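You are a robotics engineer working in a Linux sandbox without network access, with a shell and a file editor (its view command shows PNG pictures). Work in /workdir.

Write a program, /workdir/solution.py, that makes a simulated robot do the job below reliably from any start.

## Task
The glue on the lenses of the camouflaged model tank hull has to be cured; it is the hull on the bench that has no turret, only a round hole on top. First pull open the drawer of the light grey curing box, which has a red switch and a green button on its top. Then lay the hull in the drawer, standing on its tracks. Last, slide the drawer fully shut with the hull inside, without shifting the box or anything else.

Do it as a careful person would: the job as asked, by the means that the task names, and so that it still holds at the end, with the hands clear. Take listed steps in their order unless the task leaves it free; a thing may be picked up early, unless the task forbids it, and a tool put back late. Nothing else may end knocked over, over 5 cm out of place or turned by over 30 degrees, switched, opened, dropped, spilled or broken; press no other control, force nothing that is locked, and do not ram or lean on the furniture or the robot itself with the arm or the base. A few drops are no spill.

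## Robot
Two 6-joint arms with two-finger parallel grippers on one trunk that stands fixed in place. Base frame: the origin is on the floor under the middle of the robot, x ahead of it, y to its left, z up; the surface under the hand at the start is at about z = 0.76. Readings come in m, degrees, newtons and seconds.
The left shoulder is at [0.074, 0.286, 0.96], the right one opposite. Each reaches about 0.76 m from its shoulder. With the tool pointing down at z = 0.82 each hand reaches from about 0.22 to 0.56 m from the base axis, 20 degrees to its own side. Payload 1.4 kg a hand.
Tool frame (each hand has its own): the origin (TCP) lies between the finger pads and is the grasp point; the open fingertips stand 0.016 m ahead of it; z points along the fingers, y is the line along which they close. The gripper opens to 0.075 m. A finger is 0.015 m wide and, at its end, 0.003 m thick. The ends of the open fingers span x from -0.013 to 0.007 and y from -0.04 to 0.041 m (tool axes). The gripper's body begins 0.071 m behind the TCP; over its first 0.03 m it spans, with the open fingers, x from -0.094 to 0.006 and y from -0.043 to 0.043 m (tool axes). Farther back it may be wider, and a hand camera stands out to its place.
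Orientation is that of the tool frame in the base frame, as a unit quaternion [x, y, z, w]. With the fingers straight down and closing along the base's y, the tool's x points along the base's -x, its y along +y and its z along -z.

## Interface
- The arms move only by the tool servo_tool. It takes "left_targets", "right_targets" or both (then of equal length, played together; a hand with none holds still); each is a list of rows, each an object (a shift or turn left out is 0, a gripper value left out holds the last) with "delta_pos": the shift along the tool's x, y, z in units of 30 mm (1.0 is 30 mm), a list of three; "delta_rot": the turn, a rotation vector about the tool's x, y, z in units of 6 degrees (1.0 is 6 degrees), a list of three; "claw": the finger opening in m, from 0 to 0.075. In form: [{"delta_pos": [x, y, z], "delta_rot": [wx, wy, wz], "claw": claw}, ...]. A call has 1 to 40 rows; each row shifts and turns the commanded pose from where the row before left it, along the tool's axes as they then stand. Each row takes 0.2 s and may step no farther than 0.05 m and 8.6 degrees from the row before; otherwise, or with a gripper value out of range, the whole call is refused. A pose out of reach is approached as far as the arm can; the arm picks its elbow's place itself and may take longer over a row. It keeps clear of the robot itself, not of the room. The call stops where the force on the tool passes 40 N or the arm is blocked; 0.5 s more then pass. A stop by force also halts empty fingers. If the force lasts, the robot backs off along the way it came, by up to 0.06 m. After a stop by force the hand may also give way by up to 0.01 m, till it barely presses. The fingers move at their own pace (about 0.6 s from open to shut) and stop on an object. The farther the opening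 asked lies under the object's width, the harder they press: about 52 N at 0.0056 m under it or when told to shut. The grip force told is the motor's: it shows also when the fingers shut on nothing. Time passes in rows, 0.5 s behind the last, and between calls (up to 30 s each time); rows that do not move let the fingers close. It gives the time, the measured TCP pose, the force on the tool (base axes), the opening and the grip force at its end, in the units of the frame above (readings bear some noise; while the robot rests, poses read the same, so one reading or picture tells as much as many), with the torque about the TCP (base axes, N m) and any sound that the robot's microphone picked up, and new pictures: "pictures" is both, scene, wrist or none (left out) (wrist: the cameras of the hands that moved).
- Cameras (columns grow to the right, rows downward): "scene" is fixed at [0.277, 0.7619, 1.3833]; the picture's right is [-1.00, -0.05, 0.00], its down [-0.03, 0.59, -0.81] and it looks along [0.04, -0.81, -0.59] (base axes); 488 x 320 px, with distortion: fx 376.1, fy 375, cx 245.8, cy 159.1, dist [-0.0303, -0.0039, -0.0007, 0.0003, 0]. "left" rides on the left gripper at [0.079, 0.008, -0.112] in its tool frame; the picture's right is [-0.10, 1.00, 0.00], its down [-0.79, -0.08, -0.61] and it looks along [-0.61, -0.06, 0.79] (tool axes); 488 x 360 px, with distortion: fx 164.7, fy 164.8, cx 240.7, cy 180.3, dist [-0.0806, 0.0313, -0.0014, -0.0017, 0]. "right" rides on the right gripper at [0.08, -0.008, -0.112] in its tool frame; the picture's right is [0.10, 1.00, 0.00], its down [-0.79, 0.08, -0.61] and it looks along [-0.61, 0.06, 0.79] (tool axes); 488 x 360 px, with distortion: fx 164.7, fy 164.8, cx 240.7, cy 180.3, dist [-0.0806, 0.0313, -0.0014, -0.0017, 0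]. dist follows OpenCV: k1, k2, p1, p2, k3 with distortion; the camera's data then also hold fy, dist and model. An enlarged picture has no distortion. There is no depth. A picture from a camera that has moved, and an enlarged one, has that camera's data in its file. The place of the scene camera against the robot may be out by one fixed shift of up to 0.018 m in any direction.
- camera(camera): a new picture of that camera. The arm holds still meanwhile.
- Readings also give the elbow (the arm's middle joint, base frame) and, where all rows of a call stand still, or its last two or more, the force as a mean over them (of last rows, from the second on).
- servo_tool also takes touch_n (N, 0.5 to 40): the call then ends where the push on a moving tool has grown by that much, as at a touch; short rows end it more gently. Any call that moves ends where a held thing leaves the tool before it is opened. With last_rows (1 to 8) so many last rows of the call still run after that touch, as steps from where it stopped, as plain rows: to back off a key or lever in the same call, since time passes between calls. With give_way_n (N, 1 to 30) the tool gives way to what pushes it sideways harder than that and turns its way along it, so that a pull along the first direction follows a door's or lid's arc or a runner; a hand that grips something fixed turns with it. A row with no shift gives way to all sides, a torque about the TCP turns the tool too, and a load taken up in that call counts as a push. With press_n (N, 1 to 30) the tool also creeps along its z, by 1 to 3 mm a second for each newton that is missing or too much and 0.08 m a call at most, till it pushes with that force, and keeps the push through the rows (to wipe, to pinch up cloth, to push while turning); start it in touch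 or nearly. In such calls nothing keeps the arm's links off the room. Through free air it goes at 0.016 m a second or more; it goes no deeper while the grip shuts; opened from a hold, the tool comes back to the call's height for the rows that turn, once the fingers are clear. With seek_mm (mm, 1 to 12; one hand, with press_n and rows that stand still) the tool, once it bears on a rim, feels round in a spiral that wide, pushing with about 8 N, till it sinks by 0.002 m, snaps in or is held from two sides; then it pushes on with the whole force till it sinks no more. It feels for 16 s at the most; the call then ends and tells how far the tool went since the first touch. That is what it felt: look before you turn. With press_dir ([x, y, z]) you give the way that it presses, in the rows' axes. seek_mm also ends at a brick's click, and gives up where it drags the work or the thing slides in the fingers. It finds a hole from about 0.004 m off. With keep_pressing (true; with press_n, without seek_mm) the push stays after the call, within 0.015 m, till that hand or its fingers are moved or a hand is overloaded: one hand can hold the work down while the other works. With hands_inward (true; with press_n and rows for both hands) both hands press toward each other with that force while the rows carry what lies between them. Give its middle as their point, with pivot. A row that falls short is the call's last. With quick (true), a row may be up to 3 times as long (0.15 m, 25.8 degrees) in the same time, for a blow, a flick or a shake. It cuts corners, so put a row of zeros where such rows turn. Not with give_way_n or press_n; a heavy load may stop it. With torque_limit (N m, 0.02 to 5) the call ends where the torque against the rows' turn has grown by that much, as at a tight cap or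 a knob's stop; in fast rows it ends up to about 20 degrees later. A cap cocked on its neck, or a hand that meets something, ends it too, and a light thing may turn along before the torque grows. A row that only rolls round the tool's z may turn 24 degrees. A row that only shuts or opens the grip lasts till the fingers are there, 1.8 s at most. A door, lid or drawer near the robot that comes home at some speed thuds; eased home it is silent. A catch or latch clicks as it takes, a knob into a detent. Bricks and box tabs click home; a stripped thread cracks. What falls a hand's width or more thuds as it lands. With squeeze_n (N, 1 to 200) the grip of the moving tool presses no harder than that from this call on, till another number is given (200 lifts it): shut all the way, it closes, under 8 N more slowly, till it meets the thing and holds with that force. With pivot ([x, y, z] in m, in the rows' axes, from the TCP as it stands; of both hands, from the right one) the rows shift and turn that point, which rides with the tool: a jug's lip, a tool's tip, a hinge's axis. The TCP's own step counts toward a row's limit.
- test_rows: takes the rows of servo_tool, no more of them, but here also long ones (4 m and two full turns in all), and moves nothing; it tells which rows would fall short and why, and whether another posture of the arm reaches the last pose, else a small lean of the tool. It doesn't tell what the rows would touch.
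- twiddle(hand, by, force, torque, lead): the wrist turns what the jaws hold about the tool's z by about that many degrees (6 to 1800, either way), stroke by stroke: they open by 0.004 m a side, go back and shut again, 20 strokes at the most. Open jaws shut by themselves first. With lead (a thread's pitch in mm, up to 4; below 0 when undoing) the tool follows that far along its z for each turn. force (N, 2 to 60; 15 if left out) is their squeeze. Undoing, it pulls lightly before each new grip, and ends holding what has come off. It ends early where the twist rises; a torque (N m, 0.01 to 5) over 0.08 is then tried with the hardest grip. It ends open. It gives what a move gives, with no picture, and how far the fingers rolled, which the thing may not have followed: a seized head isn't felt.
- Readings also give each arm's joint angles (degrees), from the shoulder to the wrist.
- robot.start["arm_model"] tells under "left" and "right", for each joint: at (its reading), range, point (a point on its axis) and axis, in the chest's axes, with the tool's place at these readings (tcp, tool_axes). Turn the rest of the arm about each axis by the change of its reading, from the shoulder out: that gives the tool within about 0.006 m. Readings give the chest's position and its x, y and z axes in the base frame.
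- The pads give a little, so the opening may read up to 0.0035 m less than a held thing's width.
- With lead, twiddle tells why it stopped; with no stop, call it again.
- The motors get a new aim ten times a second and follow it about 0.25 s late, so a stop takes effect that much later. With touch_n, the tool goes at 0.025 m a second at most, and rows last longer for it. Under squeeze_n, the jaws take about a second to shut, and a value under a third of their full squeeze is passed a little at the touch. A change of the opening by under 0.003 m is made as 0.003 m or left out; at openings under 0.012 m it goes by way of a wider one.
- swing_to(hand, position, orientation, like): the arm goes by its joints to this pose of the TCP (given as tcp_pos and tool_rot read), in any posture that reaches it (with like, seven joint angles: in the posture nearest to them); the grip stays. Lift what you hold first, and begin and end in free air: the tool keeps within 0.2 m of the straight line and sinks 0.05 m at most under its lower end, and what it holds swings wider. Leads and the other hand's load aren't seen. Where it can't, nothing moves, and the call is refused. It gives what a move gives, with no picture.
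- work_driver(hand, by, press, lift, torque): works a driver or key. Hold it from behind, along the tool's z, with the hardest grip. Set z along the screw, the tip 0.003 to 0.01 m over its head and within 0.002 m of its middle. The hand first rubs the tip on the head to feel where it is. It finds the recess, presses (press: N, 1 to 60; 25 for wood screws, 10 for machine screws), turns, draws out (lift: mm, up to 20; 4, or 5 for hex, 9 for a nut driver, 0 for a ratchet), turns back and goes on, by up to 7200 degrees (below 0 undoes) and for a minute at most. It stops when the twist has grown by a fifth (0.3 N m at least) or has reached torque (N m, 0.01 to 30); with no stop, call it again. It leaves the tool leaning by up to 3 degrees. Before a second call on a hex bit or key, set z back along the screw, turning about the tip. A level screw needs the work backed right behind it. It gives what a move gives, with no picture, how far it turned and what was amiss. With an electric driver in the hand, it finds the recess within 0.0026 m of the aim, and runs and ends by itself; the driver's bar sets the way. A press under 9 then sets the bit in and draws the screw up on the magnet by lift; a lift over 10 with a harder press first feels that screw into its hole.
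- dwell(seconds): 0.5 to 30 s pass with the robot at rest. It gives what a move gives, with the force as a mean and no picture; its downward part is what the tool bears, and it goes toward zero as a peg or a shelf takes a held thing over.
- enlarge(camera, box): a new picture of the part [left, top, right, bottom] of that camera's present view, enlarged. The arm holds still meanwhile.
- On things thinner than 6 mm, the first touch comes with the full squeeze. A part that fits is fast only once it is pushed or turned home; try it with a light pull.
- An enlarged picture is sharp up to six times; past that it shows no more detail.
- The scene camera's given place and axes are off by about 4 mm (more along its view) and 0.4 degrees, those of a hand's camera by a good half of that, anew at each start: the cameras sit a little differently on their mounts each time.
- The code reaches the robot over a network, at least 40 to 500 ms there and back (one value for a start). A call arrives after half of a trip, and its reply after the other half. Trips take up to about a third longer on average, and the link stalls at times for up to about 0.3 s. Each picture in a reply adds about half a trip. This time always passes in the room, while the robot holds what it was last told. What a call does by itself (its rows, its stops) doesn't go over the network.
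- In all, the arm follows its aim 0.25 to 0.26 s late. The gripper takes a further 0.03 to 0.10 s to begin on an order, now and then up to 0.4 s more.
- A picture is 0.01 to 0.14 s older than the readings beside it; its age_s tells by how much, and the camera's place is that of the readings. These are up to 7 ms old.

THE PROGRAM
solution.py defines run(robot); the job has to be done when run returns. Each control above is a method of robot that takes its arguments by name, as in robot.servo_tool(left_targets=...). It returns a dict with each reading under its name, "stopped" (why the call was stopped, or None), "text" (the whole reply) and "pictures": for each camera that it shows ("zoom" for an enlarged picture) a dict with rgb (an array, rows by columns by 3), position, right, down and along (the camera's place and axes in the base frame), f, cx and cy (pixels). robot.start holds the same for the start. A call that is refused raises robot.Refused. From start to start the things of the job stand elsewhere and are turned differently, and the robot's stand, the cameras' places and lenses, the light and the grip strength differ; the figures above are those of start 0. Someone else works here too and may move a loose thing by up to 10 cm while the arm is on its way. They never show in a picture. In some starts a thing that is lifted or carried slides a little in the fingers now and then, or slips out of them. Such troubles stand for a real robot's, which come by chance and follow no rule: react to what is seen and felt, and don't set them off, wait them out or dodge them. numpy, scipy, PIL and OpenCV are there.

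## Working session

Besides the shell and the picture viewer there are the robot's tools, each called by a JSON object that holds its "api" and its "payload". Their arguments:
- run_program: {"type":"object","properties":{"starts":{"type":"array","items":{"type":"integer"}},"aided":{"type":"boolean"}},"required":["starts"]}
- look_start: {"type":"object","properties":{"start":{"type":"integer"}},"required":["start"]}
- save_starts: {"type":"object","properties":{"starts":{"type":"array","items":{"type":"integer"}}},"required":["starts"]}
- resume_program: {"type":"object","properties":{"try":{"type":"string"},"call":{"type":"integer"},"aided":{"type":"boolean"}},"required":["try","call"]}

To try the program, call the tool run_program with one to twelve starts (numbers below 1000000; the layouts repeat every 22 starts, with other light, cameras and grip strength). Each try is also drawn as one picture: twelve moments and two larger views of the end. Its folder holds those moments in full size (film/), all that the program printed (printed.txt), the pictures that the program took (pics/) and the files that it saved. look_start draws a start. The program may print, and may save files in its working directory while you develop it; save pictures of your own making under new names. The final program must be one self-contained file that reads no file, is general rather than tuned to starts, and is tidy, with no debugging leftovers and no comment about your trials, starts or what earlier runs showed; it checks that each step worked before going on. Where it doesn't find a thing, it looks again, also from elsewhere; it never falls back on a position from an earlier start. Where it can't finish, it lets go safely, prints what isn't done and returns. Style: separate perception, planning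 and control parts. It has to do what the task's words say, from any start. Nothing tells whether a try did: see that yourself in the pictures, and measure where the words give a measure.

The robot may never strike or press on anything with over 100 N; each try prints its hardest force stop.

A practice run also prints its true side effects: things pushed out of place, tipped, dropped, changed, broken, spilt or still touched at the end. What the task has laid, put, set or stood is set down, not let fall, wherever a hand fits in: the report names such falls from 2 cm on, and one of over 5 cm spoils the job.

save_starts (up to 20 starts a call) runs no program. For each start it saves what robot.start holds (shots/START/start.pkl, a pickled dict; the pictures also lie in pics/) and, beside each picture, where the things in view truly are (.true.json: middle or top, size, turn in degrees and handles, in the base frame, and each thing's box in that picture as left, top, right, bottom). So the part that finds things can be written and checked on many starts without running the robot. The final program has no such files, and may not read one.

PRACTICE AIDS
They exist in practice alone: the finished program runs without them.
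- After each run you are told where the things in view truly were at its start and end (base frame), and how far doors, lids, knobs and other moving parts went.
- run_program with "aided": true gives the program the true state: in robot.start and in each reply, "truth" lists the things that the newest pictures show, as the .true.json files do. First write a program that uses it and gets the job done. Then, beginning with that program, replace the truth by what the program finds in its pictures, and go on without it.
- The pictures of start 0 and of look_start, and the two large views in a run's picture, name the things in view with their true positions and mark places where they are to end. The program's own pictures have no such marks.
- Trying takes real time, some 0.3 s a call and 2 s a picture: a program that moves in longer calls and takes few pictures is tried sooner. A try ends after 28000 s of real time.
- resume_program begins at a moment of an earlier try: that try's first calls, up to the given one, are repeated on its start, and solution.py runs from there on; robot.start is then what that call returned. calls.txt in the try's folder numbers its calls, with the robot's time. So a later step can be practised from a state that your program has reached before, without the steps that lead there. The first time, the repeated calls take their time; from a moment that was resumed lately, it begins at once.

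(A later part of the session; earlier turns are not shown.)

```bash
cd /workdir && cat src/a_head.py src/b_perception.py
```

```text
"""Cure the tank hull: open the curing box's drawer, lay the hull in it and slide it shut.

The right hand works the drawer.  Where it cannot reach the hull, the left hand first sets the
hull down on a free spot of the bench that both hands reach.
"""
from dataclasses import dataclass, replace
from itertools import chain, compress, product

import cv2
import numpy as np
from scipy.spatial.transform import Rotation

# ---------------------------------------------------------------------------------------------
# Shapes of the things, in metres
# ---------------------------------------------------------------------------------------------

BENCH_Z = 0.76
UP = np.array([0.0, 0.0, 1.0])

# The box's frame: origin on the bench under its middle, x toward its back, z up.
BOX_HALF = 0.095
BOX_TOP = 0.105
BUTTON = np.array([-0.055, -0.060, 0.107])
SWITCH = np.array([-0.055, 0.065, 0.106])
VENTS_X, VENTS_Y, VENT_HALF = (0.018, 0.074), 0.0188 * np.arange(-3, 4), 0.003
DISPLAY_Y, DISPLAY_Z = (-0.0685, -0.029), (0.074, 0.0955)
PANEL_X, PANEL_HALF, PANEL_Z = (-0.1025, -0.095), 0.092, (0.005, 0.0695)
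HANDLE = np.array([-0.132, 0.0, 0.046])
HANDLE_HALF = 0.045
TRAY_HALF, TRAY_FLOOR, RAIL_TOP = 0.075, 0.012, 0.024
DRAWER_STROKE = 0.15

HULL_LENGTH, HULL_WIDTH, HULL_HEIGHT = 0.104, 0.050, 0.021
HOLE_RADIUS = 0.010

FINGERS_OPEN = 0.075
# A finger's outer side in the tool's frame, y from its pad: two corners at the tip, two at the root.
FINGERTIP = np.array([[0.008, 0.004, 0.016], [-0.013, 0.004, 0.016]])
FINGER_ROOT = np.array([[0.012, 0.031, -0.060], [-0.050, 0.004, -0.070]])


def cuboid(xs, ys, zs):
    return np.array([[x, y, z] for x in xs for y in ys for z in zs])


def hull_footprint(along=2, across=2):
    return cuboid(np.linspace(-0.5, 0.5, along) * HULL_LENGTH,
                  np.linspace(-0.5, 0.5, across) * HULL_WIDTH, (0,))


def turn_z(degrees):
    cos, sin = np.cos(np.radians(degrees)), np.sin(np.radians(degrees))
    return np.array([[cos, -sin, 0], [sin, cos, 0], [0, 0, 1]])


def direction(heading):
    return turn_z(heading)[:, 0]


def nearest_heading(axis, wanted):
    """Of the two headings along an axis, the one nearer to the wanted heading."""
    return wanted + (axis - wanted + 90) % 180 - 90


@dataclass(frozen=True)
class Box:
    """The curing box: its origin, the heading from its front to its back, the drawer's travel."""
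    origin: np.ndarray
    heading: float
    travel: float = 0.0

    def place(self, points):
        return self.origin + np.asarray(points) @ turn_z(self.heading).T

    def local(self, points):
        return (np.asarray(points) - self.origin) @ turn_z(self.heading)

    @property
    def outward(self):
        return -direction(self.heading)

    @property
    def handle(self):
        return self.place(HANDLE) + self.travel * self.outward


@dataclass(frozen=True)
class Hull:
    """The middle of the hull's deck and the heading of its long axis."""
    top: np.ndarray
    axis: float


# ---------------------------------------------------------------------------------------------
# Perception
# ---------------------------------------------------------------------------------------------

class View:
    """One picture with its camera; for a hand's camera, set right by that hand's known tilt."""

    def __init__(self, picture, hand=None):
        self.eye = np.array(picture["position"], float)
        self.axes = np.array([picture["right"], picture["down"], picture["along"]], float)
        self.focal = np.array([picture["f"], picture.get("fy", picture["f"])], float)
        self.centre = np.array([picture["cx"], picture["cy"]], float)
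        self.dist = np.array(picture.get("dist", np.zeros(5)), float)
        rgb = cv2.GaussianBlur(np.asarray(picture["rgb"], np.float32), (0, 0), 0.7) + 6
        brightness = rgb.mean(2)
        low, high = np.percentile(brightness, [70, 95])
        white = np.median(rgb[(brightness >= low) & (brightness <= high)], 0)
        self.colour = np.log(rgb / white).astype(np.float32)
        self.light = np.log(brightness / white.mean()).astype(np.float32)
        self.seen = np.ones(brightness.shape, np.uint8)
        if hand is not None:
            self.tcp, self.tool = hand.position, hand.attitude
            self.eye = self.tcp + hand.tilt @ (self.eye - self.tcp)
            self.axes = self.axes @ hand.tilt.T
            self._hide_gripper(hand.gap)

    def _hide_gripper(self, gap):
        outside = np.vstack([FINGERTIP + [0.001, 0.001, 0.002], FINGER_ROOT])
        finger = np.vstack([outside, outside * [1, 0, 1] - [0, 0.001, 0]]) + [0, gap / 2, 0]
        body = cuboid((-0.03, 0.011), (-0.052, 0.052), (-0.064, -0.15))
        for part in (finger, finger * [1, -1, 1], body):
            self.hide(self.tcp + part @ self.tool.T)

    def hide(self, corners):
        """Leave out the part of the picture that a convex body covers."""
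        cv2.fillConvexPoly(self.seen, cv2.convexHull(self.project(corners).astype(np.int32)), 0)

    def project(self, points):
        local = (np.asarray(points) - self.eye) @ self.axes.T
        depth = np.maximum(local[..., 2], 0.3 * np.linalg.norm(local, axis=-1))
        x, y = local[..., 0] / depth, local[..., 1] / depth
        k1, k2, p1, p2, k3 = self.dist
        r2 = x * x + y * y
        radial = 1 + r2 * (k1 + r2 * (k2 + r2 * k3))
        bent = np.stack([x * radial + 2 * p1 * x * y + p2 * (r2 + 2 * x * x),
                         y * radial + 2 * p2 * x * y + p1 * (r2 + 2 * y * y)], -1)
        return self.centre + self.focal * bent

    def on_level(self, pixel, z):
        """The point at height z that a pixel shows, or None if its ray runs nearly level."""
        ideal = ((np.asarray(pixel) - self.centre) / self.focal).reshape(1, 1, 2)
        ray = np.append(cv2.undistortPoints(ideal, np.eye(3), self.dist).ravel(), 1) @ self.axes
        if ray[2] > -0.15 * np.linalg.norm(ray):
            return None
        return self.eye + ray * (z - self.eye[2]) / ray[2]

    def sample(self, image, pixels):
        pixels = pixels.astype(np.float32)
        return cv2.remap(image, pixels[..., 0], pixels[..., 1], cv2.INTER_LINEAR,
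                         borderMode=cv2.BORDER_REPLICATE)

    def shows(self, pixels):
        pixels = pixels.astype(np.float32)
        return cv2.remap(self.seen, pixels[..., 0], pixels[..., 1], cv2.INTER_NEAREST) > 0


class BenchMap:
    """A view redrawn from straight above, on a square grid at one height."""

    def __init__(self, view, middle, half, cell):
        steps = np.arange(-half, half + cell / 2, cell)
        x, y = np.meshgrid(middle[0] + steps, middle[1] + steps, indexing="ij")
        self.points = np.stack([x, y, np.full_like(x, middle[2])], -1)
        self.cell = cell
        pixels = view.project(self.points)
        self.seen = view.shows(pixels)
        self.colour = view.sample(view.colour, pixels)
        self.light = view.sample(view.light, pixels)

    def mean_over(self, image, inner, outer):
        """The mean over the seen part of a ring about each cell, and how much of it is seen."""
        steps = np.arange(-int(outer / self.cell), int(outer / self.cell) + 1) * self.cell
        radius = np.hypot(*np.meshgrid(steps, steps))
        ring = ((radius >= inner) & (radius <= outer)).astype(np.float32)
        ring /= ring.sum()
        seen = self.seen.astype(np.float32)
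        share = cv2.filter2D(seen, -1, ring, borderType=cv2.BORDER_CONSTANT)
        total = cv2.filter2D(image * seen, -1, ring, borderType=cv2.BORDER_CONSTANT)
        return total / np.maximum(share, 1e-3), share


def ramp(values, low, high):
    return np.clip((values - low) / (high - low), 0, 1)


def colour_spots(view, channel):
    """The pixels and areas of the spots in which one colour channel stands out."""
    others = np.delete(view.colour, channel, 2).max(2)
    mask = (view.colour[..., channel] - others > 0.25) & (view.light > -1.6)
    mask = cv2.morphologyEx(mask.astype(np.uint8), cv2.MORPH_CLOSE, np.ones((3, 3), np.uint8))
    count, labels = cv2.connectedComponents(mask)
    spots = []
    for label in range(1, count):
        pixels = np.argwhere(labels == label)[:, ::-1]
        outline = cv2.convexHull(pixels.astype(np.int32))
        moments = cv2.moments(outline)
        if len(pixels) >= 5 and moments["m00"] > 0:
            middle = np.array([moments["m10"], moments["m01"]]) / moments["m00"]
            spots.append((middle, len(pixels)))
    return spots


def spots_on_lid(view, channel):
    """Where the spots of one colour lie that are as large as a control on the box's top."""
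    found = []
    for pixel, area in colour_spots(view, channel):
        point = view.on_level(pixel, BENCH_Z + BUTTON[2])
        if point is None:
            continue
        corners = view.project(point + cuboid((-0.01, 0.01), (-0.01, 0.01), (-0.002, 0.002)))
        if 0.15 < area / cv2.contourArea(cv2.convexHull(corners.astype(np.float32))) < 2:
            found.append(point)
    return found


def find_box(view):
    """The box, roughly: a green button and a red switch on a plain light lid.  Else None."""
    span = np.linalg.norm(SWITCH - BUTTON)
    plain = cuboid((-0.035, -0.015, 0.005), np.linspace(-0.04, 0.04, 7), (BOX_TOP,))
    best, best_error = None, 0.2 * span
    for button in spots_on_lid(view, 1):
        for switch in spots_on_lid(view, 0):
            across = switch - button
            heading = np.degrees(np.arctan2(-across[0], across[1]))
            box = Box((button + switch - turn_z(heading) @ (BUTTON + SWITCH)) / 2, heading)
            lid = view.sample(view.colour, view.project(box.place(plain))[None])[0]
            is_plain = (np.ptp(lid, axis=1) < 0.22) & (lid.mean(1) > -0.55)
            error = abs(np.linalg.norm(across) - span)
            if is_plain.mean() > 0.7 and error < best_error:
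                best, best_error = box, error
    return best


# How far out a guess at the box may be: shift (3), the hand's tilt (2), turn, the drawer's travel.
ALL_UNSURE = np.array([0.04, 0.04, 0.015, 0.07, 0.07, 0.12, 0.1])
POSE_UNSURE = np.array([0.04, 0.04, 0.015, 0.07, 0.07, 0.12, 0.005])
NEARLY_SURE = np.array([0.01, 0.01, 0.004, 0.008, 0.008, 0.03, 0.005])


class BoxFitter:
    """Fits the box and its drawer's travel to the rims of its dark parts and to its controls."""

    PANEL = cuboid(PANEL_X, (-PANEL_HALF, PANEL_HALF), PANEL_Z)
    DISPLAY = cuboid((-BOX_HALF,), DISPLAY_Y, DISPLAY_Z)
    VENTS = [cuboid(VENTS_X, (y - VENT_HALF, y + VENT_HALF), (BOX_TOP,)) for y in VENTS_Y]

    def __init__(self, view, guess, spread):
        self.view, self.guess, self.spread = view, guess, spread
        self.spots = [[pixel for pixel, _ in colour_spots(view, channel)] for channel in (1, 0)]

    def box(self, change):
        pivot = self.view.tcp
        turn = np.degrees(change[5])
        origin = pivot + turn_z(turn) @ (self.guess.origin + change[:3] - pivot)
        return Box(origin, self.guess.heading + turn, self.guess.travel + change[6])

    @staticmethod
    def tilt(change):
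        return Rotation.from_rotvec([change[3], change[4], 0]).as_matrix()

    def pixels(self, change, points, rides):
        box, pivot = self.box(change), self.view.tcp
        points = box.place(points - np.outer(rides, [box.travel, 0, 0]))
        return self.view.project(pivot + (points - pivot) @ self.tilt(change))

    def rims(self, change):
        """Points round each dark part, which of them ride on the drawer, and outward normals."""
        parts = [(self.PANEL, 1)] + [(vent, 0) for vent in self.VENTS]
        if self.box(change).local(self.view.eye)[0] < -BOX_HALF - 0.02:
            parts.append((self.DISPLAY, 0))
        points, ahead, rides = [], [], []
        for corners, riding in parts:
            outline = self.pixels(change, corners, [riding] * len(corners)).astype(np.float32)
            ring = corners[cv2.convexHull(outline, returnPoints=False).ravel()]
            for start, end in zip(ring, np.roll(ring, -1, 0)):
                count = int(np.linalg.norm(end - start) / (0.006 if riding else 0.012)) + 1
                for share in (np.arange(count) + 0.5) / count:
                    points.append(start + share * (end - start))
                    ahead.append(points[-1] + 0.01 * (end - start))
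                    rides.append(riding)
        points, rides = np.array(points), np.array(rides)
        pixels = self.pixels(change, points, rides)
        along = self.pixels(change, np.array(ahead), rides) - pixels
        normals = along[:, ::-1] * [1, -1] / (np.linalg.norm(along, axis=1, keepdims=True) + 1e-9)
        seen = self.view.shows(np.stack([pixels - 3 * normals, pixels + 3 * normals])).all(0)
        return points[seen], rides[seen], normals[seen]

    def edges(self, pixels, normals, reach):
        """How far along each normal the picture turns from dark to light, and how clearly."""
        steps = np.arange(-reach - 1.5, reach + 1.6, 0.5)
        line = pixels[:, None] + steps[:, None] * normals[:, None]
        light = self.view.sample(self.view.light, line)
        seen = self.view.shows(line)
        inside, outside, steps = light[:, :-6], light[:, 6:], steps[3:-3]
        clear = ramp(outside - inside, 0.1, 0.8) * ramp(-inside, 0.2, 0.7) * (seen[:, :-6] & seen[:, 6:])
        rise = (np.exp(light[:, 5:-1]) - np.exp(light[:, 1:-5])) * (clear > 0.1)
        best = np.argmax(rise * (1 - 0.4 * (steps / reach) ** 2), 1)
        return steps[best], clear[np.arange(len(best)), best]

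    def controls(self, change, reach):
        """The button and the switch, each paired with the nearest spot of its colour."""
        for point, spots in zip((BUTTON, SWITCH), self.spots):
            pixel = self.pixels(change, point[None], [0])[0]
            near = min(spots, key=lambda spot: np.linalg.norm(spot - pixel), default=None)
            if near is not None and np.linalg.norm(near - pixel) < 3 * reach:
                yield point, near

    def refine(self, change):
        """The fit nearest to a first guess, its score, and the share of the panel that agrees."""
        for reach in (10, 10, 7, 5, 3, 3, 2):
            points, rides, normals = self.rims(change)
            if rides.sum() < 12:
                return change, -np.inf, 0.0
            pixels = self.pixels(change, points, rides)
            offsets, weights = self.edges(pixels, normals, reach)
            agree = weights * (np.abs(offsets) <= 1.5)
            score, panel = agree.sum(), np.mean(agree[rides == 1] > 0.1)
            goals = pixels + offsets[:, None] * normals
            for point, spot in self.controls(change, reach):
                score += 10
                points, rides = np.vstack([points, point, point]), np.append(rides, [0, 0])
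                normals, goals = np.vstack([normals, np.eye(2)]), np.vstack([goals, spot, spot])
                weights = np.append(weights, [reach, reach])

            def misses(trial):
                return ((self.pixels(trial, points, rides) - goals) * normals).sum(1)

            change = self._solve(misses, change, weights, reach / 3)
        return change, score - np.sum((change / self.spread) ** 2), panel

    def _solve(self, misses, change, weights, scale):
        """Robust Gauss-Newton steps, held toward the guess."""
        now = misses(change)
        slope = np.stack([(misses(change + step) - now) / 1e-3
                          for step in np.diag(1e-3 * self.spread)], 1)
        step = np.zeros(len(change))
        for _ in range(4):
            weighted = slope.T * weights / (1 + ((now + slope @ step) / scale) ** 2) / scale ** 2
            step = -np.linalg.solve(weighted @ slope + 4 * np.eye(len(change)),
                                    weighted @ now + 4 * change / self.spread)
        return change + step * self.spread


def fit_box(view, guess, spread):
    """The box near a guess and the hand's further tilt; None if the picture disagrees."""
    fitter = BoxFitter(view, guess, spread)
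    shifts = (-0.012, 0, 0.012)
    tilts = [(0, 0)]
    if spread is not NEARLY_SURE:
        tilts += [(0.06, 0), (-0.06, 0), (0, 0.06), (0, -0.06)]
    starts = [np.array([x, y, 0, *tilt, 0, 0]) for x in shifts for y in shifts for tilt in tilts]
    fits = [fitter.refine(start) for start in starts]
    if spread is ALL_UNSURE:
        pose = max(fits, key=lambda fit: fit[1])[0][:6]
        fits += [fitter.refine(np.append(pose, travel - guess.travel))
                 for travel in np.arange(0, DRAWER_STROKE, 0.01)]
        # The open box's dark mouth looks much like a shut panel, so a panel farther out counts first.
        fits = [fit for fit in fits if fit[2] > 0.75 and fitter.box(fit[0]).travel > 0.05] or fits
    change, score, panel = max(fits, key=lambda fit: fit[1])
    fit_box.last = (change, score, panel, fitter)
    return (fitter.box(change), fitter.tilt(change)) if panel > 0.5 else None


def khaki(chart):
    """How much each cell looks like the hull's paint: yellowish and darker than the bench."""
    yellow = chart.colour[..., :2].mean(2) - chart.colour[..., 2]
    red = chart.colour[..., 0] - chart.colour[..., 1]
    return ramp(yellow, 0.07, 0.17) * ramp(-chart.light, 0.12, 0.32) * (1 - ramp(red, 0.25, 0.4))


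def hull_outline(top, axis, eye):
    """The outline of a hull as seen from eye, drawn at the height of its deck."""
    corners = cuboid((-HULL_LENGTH / 2, HULL_LENGTH / 2), (-HULL_WIDTH / 2, HULL_WIDTH / 2),
                     (-0.004, -0.75 * HULL_HEIGHT))
    rays = top + corners @ turn_z(axis).T - eye
    return (eye + rays * (top[2] - eye[2]) / rays[:, 2:])[:, :2]


def fit_hull(view, hole):
    """The hull that best covers the khaki patch round a hole, and how well it matches (0 to 1)."""
    chart = BenchMap(view, hole, 0.09, 0.001)
    paint = khaki(chart)
    paint[np.linalg.norm(chart.points - hole, axis=2) < HOLE_RADIUS + 0.002] = 1

    def cover(hull):
        cells = (hull_outline(hull.top, hull.axis, view.eye) - chart.points[0, 0, :2]) / chart.cell
        mask = np.zeros(paint.shape, np.uint8)
        cv2.fillConvexPoly(mask, cv2.convexHull((16 * cells[:, ::-1]).astype(np.int32)), 1, shift=4)
        return mask

    def gain(hull):
        return np.sum((paint - 0.5)[(cover(hull) > 0) & chart.seen])

    best = max((Hull(hole, axis) for axis in range(0, 180, 6)), key=gain)
    for _ in range(2):
        steps = np.arange(-0.008, 0.0085, 0.001)
        best = max((replace(best, top=hole + step * direction(best.axis)) for step in steps), key=gain)
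        best = max((replace(best, axis=best.axis + turn) for turn in range(-5, 6)), key=gain)
    mask = cover(best)
    inside = (mask > 0) & chart.seen
    around = (cv2.dilate(mask, np.ones((25, 25), np.uint8)) > 0) & (mask == 0) & chart.seen
    if inside.sum() < 0.5 * mask.sum() or not around.any():
        return best, 0.0
    return best, paint[inside].mean() - paint[around].mean()


def hole_middle(view, near):
    """The middle of the dark disc at a point, or None if the dark patch there is no such disc."""
    chart = BenchMap(view, near, 2.4 * HOLE_RADIUS, 0.0005)
    radius = np.linalg.norm(chart.points - near, axis=2) / HOLE_RADIUS
    level = (np.median(chart.light[radius < 0.7]) + np.median(chart.light[abs(radius - 1.6) < 0.3])) / 2
    dark = cv2.morphologyEx((chart.light < level).astype(np.uint8), cv2.MORPH_OPEN, np.ones((7, 7), np.uint8))
    outlines = cv2.findContours(dark, cv2.RETR_EXTERNAL, cv2.CHAIN_APPROX_NONE)[0]
    for outline in outlines:
        if cv2.pointPolygonTest(cv2.convexHull(outline), (len(dark) / 2, len(dark) / 2), False) > 0:
            (column, row), sizes, _ = cv2.minAreaRect(outline)
            sizes = np.array(sizes) * chart.cell / (2 * HOLE_RADIUS)
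            hole_middle.last = sizes
            if sizes.min() > 0.6 and sizes.max() < 1.6:
                return chart.points[0, 0] + chart.cell * np.array([row, column, 0])
    return None


def find_hull(view, middle, half):
    """The hull within a square whose middle is at the height of its deck; else None.

    It is told from other things by the dark round hole in its khaki deck.
    """
    chart = BenchMap(view, middle, half, 0.002)
    disc, disc_seen = chart.mean_over(chart.light, 0, 0.8 * HOLE_RADIUS)
    ring, _ = chart.mean_over(chart.light, 1.3 * HOLE_RADIUS, 2 * HOLE_RADIUS)
    paint, _ = chart.mean_over(khaki(chart), 1.3 * HOLE_RADIUS, 2 * HOLE_RADIUS)
    contrast = (ring - disc) * (paint > 0.5) * (disc_seen > 0.8)
    peaks = np.argwhere((contrast > 0.8) & (contrast == cv2.dilate(contrast, np.ones((15, 15)))))
    fits = []
    find_hull.log = []
    for peak in sorted(map(tuple, peaks), key=lambda peak: -contrast[peak])[:6]:
        hole_middle.last = None
        hole = hole_middle(view, chart.points[peak])
        if hole is not None:
            fits.append(fit_hull(view, hole))
        find_hull.log.append((chart.points[peak], contrast[peak], hole_middle.last, None if hole is None else fits[-1][1]))
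    hull, match = max(fits, key=lambda fit: fit[1], default=(None, 0))
    return hull if match > 0.5 else None


class FreeRoom:
    """The bare bench round a point: dark things are in the way, coloured sheets better avoided."""

    def __init__(self, view, middle):
        self.middle = middle
        self._chart = chart = BenchMap(view, middle, 0.16, 0.002)
        bare = chart.seen & (chart.light > -0.7)
        self._clearance = chart.cell * cv2.distanceTransform(bare.astype(np.uint8), cv2.DIST_L2, 5)
        self._litter = ramp(np.ptp(chart.colour, axis=2), 0.5, 0.8)

    def _cells(self, points):
        cells = np.rint((points - self._chart.points[0, 0]) / self._chart.cell).astype(int)
        return cells[..., 0], cells[..., 1]

    def clearance(self, points):
        return self._clearance[self._cells(points)]

    def litter(self, points):
        return self._litter[self._cells(points)]
```

```bash
cd /workdir && cat src/c_planning.py
```

```text
# ---------------------------------------------------------------------------------------------
# Planning
# ---------------------------------------------------------------------------------------------

DOWNWARD = np.diag([-1.0, 1.0, -1.0])
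CAMERA_IN_TOOL = np.array([0.079, 0.0, -0.112])
CLEAR_SIGHT = 12        # degrees from the fingers' axis to the middle of the unobstructed picture
CRUISE_Z = BENCH_Z + BOX_TOP + 0.025
CARRY_LIFT = 0.07       # clears the small things on the bench
ENTRY_LIFT = 0.045      # clears the rails of the drawer's tray
STAGING_TILTS = (26, 13, 0)     # a tilt stretches the left arm's reach toward the drawer
TAKING_HEADING = 75     # from the box's heading: the middle of the right wrist's easy range
HANDLE_LEAN = -12       # keeps the gripper off the box's front


def attitude(heading, tilt=0.0, lean=0.0):
    """Fingers down, closing across the heading; tilted toward the heading, leant to its left."""
    return Rotation.from_euler("ZYX", [heading, -tilt, lean], degrees=True).as_matrix() @ DOWNWARD


def stretched(heading, bearing, degrees):
    """Fingers across a heading, and swung out along the arm's bearing to lengthen its reach."""
    return attitude(bearing, degrees) @ turn_z(bearing - heading)


def attitude_angles(tool):
    return Rotation.from_matrix(tool @ DOWNWARD).as_euler("ZYX", degrees=True) * [1, -1, 1]


class Arm:
    """One arm's kinematics, to tell which poses it reaches."""

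    def __init__(self, start, side):
        model = start["arm_model"][side]
        chest, axes = np.array(start["chest position"]), np.array(start["chest axes"])
        limits = np.radians(np.array(model["range"]) - np.array(model["at"])[:, None])
        moves = limits[:, 1] > limits[:, 0]
        self.limits = limits[moves] + np.radians([3, -3])
        self.points = chest + np.array(model["point"])[moves] @ axes
        self.axes = np.array(model["axis"])[moves] @ axes
        self.axes /= np.linalg.norm(self.axes, axis=1, keepdims=True)
        self.tcp = chest + np.array(model["tcp"]) @ axes
        self.tool = Rotation.from_matrix((np.array(model["tool_axes"]) @ axes).T)

    def bearing(self, position):
        """The heading from the shoulder to a point."""
        offset = np.asarray(position) - self.points[0]
        return np.degrees(np.arctan2(offset[..., 1], offset[..., 0]))

    def _forward(self, joints):
        turn, shift = Rotation.identity(len(joints)), np.zeros((len(joints), 3))
        points, axes = [], []
        for point, axis, angles in zip(self.points, self.axes, joints.T):
            points.append(turn.apply(point) + shift)
            axes.append(turn.apply(axis))
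            turn = turn * Rotation.from_rotvec(np.outer(angles, axis))
            shift = points[-1] - turn.apply(point)
        tcp = turn.apply(self.tcp) + shift
        columns = [np.hstack([np.cross(axis, tcp - point), 0.2 * axis])
                   for point, axis in zip(points, axes)]
        return tcp, turn * self.tool, np.stack(columns, 2)

    def reaches(self, positions, tools):
        """For each pose, whether the joints can take it."""
        positions, tools = np.array(positions), Rotation.from_matrix(np.array(tools))
        joints = np.zeros((len(positions), len(self.axes)))
        joints[:, 0] = np.radians(self.bearing(positions) - self.bearing(self.tcp)) * self.axes[0, 2]
        joints[:, -1] = self.limits[-1].mean()
        for _ in range(30):
            tcp, tool, slope = self._forward(joints)
            miss = np.hstack([positions - tcp, 0.2 * (tools * tool.inv()).as_rotvec()])
            across = slope.transpose(0, 2, 1)
            step = np.linalg.solve(across @ slope + 1e-4 * np.eye(len(self.axes)),
                                   across @ miss[..., None])[..., 0]
            step /= np.maximum(1, np.abs(step).max(1, keepdims=True) / 0.3)
            joints = np.clip(joints + step, *self.limits.T)
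        return np.linalg.norm(miss, axis=1) < 0.001


def look_pose(target, heading, slant, distance):
    """The hand's pose from which its camera sees a target, slant degrees from straight above."""
    sight = np.sin(np.radians(slant)) * direction(heading) - np.cos(np.radians(slant)) * UP
    tool = attitude(heading, slant - CLEAR_SIGHT)
    return target - distance * sight - tool @ CAMERA_IN_TOOL, tool


def bench_point(arm, heading, distance):
    return np.append(arm.points[0][:2], BENCH_Z) + distance * direction(heading)


def rest_pose(arm):
    heading = 10 * np.sign(arm.points[0][1])
    return bench_point(arm, heading, 0.28) + 0.22 * UP, attitude(heading, 15)


def search_poses(arm):
    """Poses that between them show the bench on this arm's side."""
    for distance, slant in ((0.33, 27), (0.58, 48)):
        for heading in (0, -30, 30):
            yield look_pose(bench_point(arm, heading, distance), heading, slant, 0.4)


def box_look_poses(arm, box):
    """Poses that show the box's top and the drawer's panel together."""
    target = box.place([-BOX_HALF - 0.3 * box.travel, 0, 0.07])
    from_side = abs(arm.bearing(target) - box.heading) > 30
    heading = arm.bearing(target) if from_side else box.heading
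    slant, distance = (55, 0.45) if from_side else (43 + 30 * box.travel, 0.28 + 0.7 * box.travel)
    for farther, steeper in ((0, 0), (0.05, 6)):
        yield look_pose(target, heading, slant - steeper, distance + farther)


def tray_middle(box):
    """Where the hull is to stand: a little nearer to the low panel than to the box's front."""
    return box.place([-BOX_HALF - 0.55 * box.travel, 0, TRAY_FLOOR])


def over_tray(box, points, margin=0.0):
    local = box.local(points)
    return bool(np.all((np.abs(local[..., 1]) <= TRAY_HALF + margin) & (local[..., 0] <= 0)
                       & (local[..., 0] >= -BOX_HALF - box.travel - margin)))


def ground_height(box, point):
    return box.origin[2] + TRAY_FLOOR if over_tray(box, point) else BENCH_Z


def stands_in_tray(box, hull):
    return over_tray(box, hull.top + hull_footprint() @ turn_z(hull.axis).T, 0.002)


def box_clearance(box, points):
    """How far the nearest of some points is from the box, its panel, its handle and its rails."""
    front, face = -BOX_HALF - box.travel, PANEL_X[0] - box.travel
    solids = [(-BOX_HALF, BOX_HALF, 0, BOX_HALF, BOX_TOP),
              (face, front, 0, PANEL_HALF, PANEL_Z[1]),
              (HANDLE[0] - box.travel - 0.005, face, 0, HANDLE_HALF, HANDLE[2] + 0.005),
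              (front, -BOX_HALF, TRAY_HALF, TRAY_HALF + 0.005, RAIL_TOP)]
    local = box.local(points)
    local[..., 1] = np.abs(local[..., 1])
    gaps = [np.linalg.norm(local - np.clip(local, [near, inner, -1], [far, outer, top]), axis=-1)
            for near, far, inner, outer, top in solids]
    return np.min(gaps, axis=(0, -1))


def gripper_surface(opening):
    """Points on the outside of the gripper and its camera, in the tool's frame."""
    finger = np.linspace(np.linspace(*FINGERTIP, 5), np.linspace(*FINGER_ROOT, 5), 9).reshape(-1, 3)
    finger[:, 1] += opening / 2
    body = cuboid(np.linspace(-0.094, 0, 5), (-0.043, 0, 0.043), (-0.071,))
    camera = cuboid((0.06, 0.1), (-0.025, 0.025), (-0.095,))
    return np.vstack([finger, finger * [1, -1, 1], body, camera])


def grip_height(ground, tool, opening=HULL_WIDTH):
    """The TCP's height when the fingertips touch the ground."""
    return ground - (gripper_surface(opening) @ tool[2]).min()


@dataclass(frozen=True)
class Grasp:
    position: np.ndarray
    tool: np.ndarray
    opening: float
    tilt: float
    style: tuple


def rank_grasps(box, hull, heading, tilts, failed):
    """Grasps across the hull that keep clear of the box, the plainest first, failed styles last.

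    tilts gives a merit for each tilt that may be used.
    """
    first = nearest_heading(hull.axis, heading)
    headings = (first, first - 180 * np.sign(first - heading))
    rated = []
    for style in product((0, 1), (0, -0.016, 0.016, -0.03, 0.03), (0, -6, 6, -12, 12)):
        flipped, along, lean = style
        middle = hull.top + along * direction(headings[flipped])
        plainness = -0.001 * flipped - 0.12 * abs(along) - 0.0004 * abs(lean)
        for tilt, opening in product(tilts, (FINGERS_OPEN, 0.066)):
            tool = attitude(headings[flipped], tilt, lean)
            position = np.append(middle[:2], grip_height(ground_height(box, middle), tool, opening))
            clear = box_clearance(box, position + gripper_surface(opening) @ tool.T)
            merit = min(clear, 0.015) + plainness + tilts[tilt] + 0.3 * opening
            if clear > 0.003:
                grasp = Grasp(position, tool, opening, tilt, style)
                rated.append((merit - 0.006 * failed.count(style), grasp))
    return [grasp for _, grasp in sorted(rated, key=lambda pair: -pair[0])]


def route_to_tray(arm, reaches, box, start, heading, offset):
    """Poses that carry the hull, held at an offset, round the panel's end and in over a rail."""
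    across = box.heading + 90
    grip = grip_height(0, DOWNWARD)
    points = [(tray_middle(box) + (grip + ENTRY_LIFT - TRAY_FLOOR) * UP, across)]
    if not over_tray(box, start):
        x, y, _ = box.local(start)
        lane = np.sign(y) * (PANEL_HALF + np.hypot(HULL_LENGTH, HULL_WIDTH) / 2 + 0.02)
        corner = box.place([x, y if abs(y) > abs(lane) else lane, grip + CARRY_LIFT - 0.01])
        entry = box.place([box.local(tray_middle(box))[0], lane, grip + ENTRY_LIFT + 0.005])
        points = [(corner, heading), (entry, across)] + points
    route = []
    for point, turned in points:
        position = point - turn_z(turned) @ offset
        tools = [stretched(turned, arm.bearing(position), swing) for swing in range(0, 25, 3)]
        usable = reaches([position + 0.02 * UP] * len(tools), tools)
        route.append((position, tools[np.argmax(usable) if usable.any() else -1]))
    return route


def staging_area(arm, box):
    """The middle of the bench's part beside the open drawer, on this arm's side."""
    side = np.sign(box.local(arm.points[0])[1])
    beside = box.place([PANEL_X[0] - box.travel - 0.04, side * (PANEL_HALF + 0.07), 0])
    return np.append(beside[:2], BENCH_Z)


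@dataclass(frozen=True)
class Spot:
    position: np.ndarray
    heading: float
    merit: float


def choose_spot(reaches, box, room, bearing, tilt):
    """Where a hand with this tilt can set the hull down with room for both grippers; else None."""
    steps = np.arange(-0.07, 0.0701, 0.007)
    places = room.middle + cuboid(steps, steps, (0,))
    tips = cuboid((-0.008, 0.008), (-FINGERS_OPEN / 2, FINGERS_OPEN / 2), (0,))
    footprint = np.vstack([hull_footprint(12, 6), tips])
    spots = []
    for heading in bearing + np.arange(-60, 61, 12):
        giving = attitude(heading, tilt)
        taking = attitude(nearest_heading(heading, box.heading + TAKING_HEADING))
        tcps = places + grip_height(0, giving) * UP
        covered = places[:, None] + footprint @ turn_z(heading).T
        grippers = [tcps[:, None] + gripper_surface(FINGERS_OPEN) @ t.T for t in (giving, taking)]
        clear = np.minimum(room.clearance(covered).min(1),
                           box_clearance(box, np.concatenate([covered, *grippers], 1)) - 0.008)
        merits = (np.minimum(clear, 0.025) - 0.02 * room.litter(covered).mean(1)
                  - 0.15 * np.linalg.norm(places - room.middle, axis=1))
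        spots += [Spot(tcp, heading, merit) for tcp, merit in zip(tcps, merits)]
    spots.sort(key=lambda spot: -spot.merit)
    for first in range(0, 1000, 200):
        batch = spots[first:first + 200]
        usable = reaches([spot.position + (CARRY_LIFT + 0.02) * UP for spot in batch],
                         [attitude(spot.heading, tilt) for spot in batch])
        if usable.any():
            return batch[np.argmax(usable)]
    return None
```

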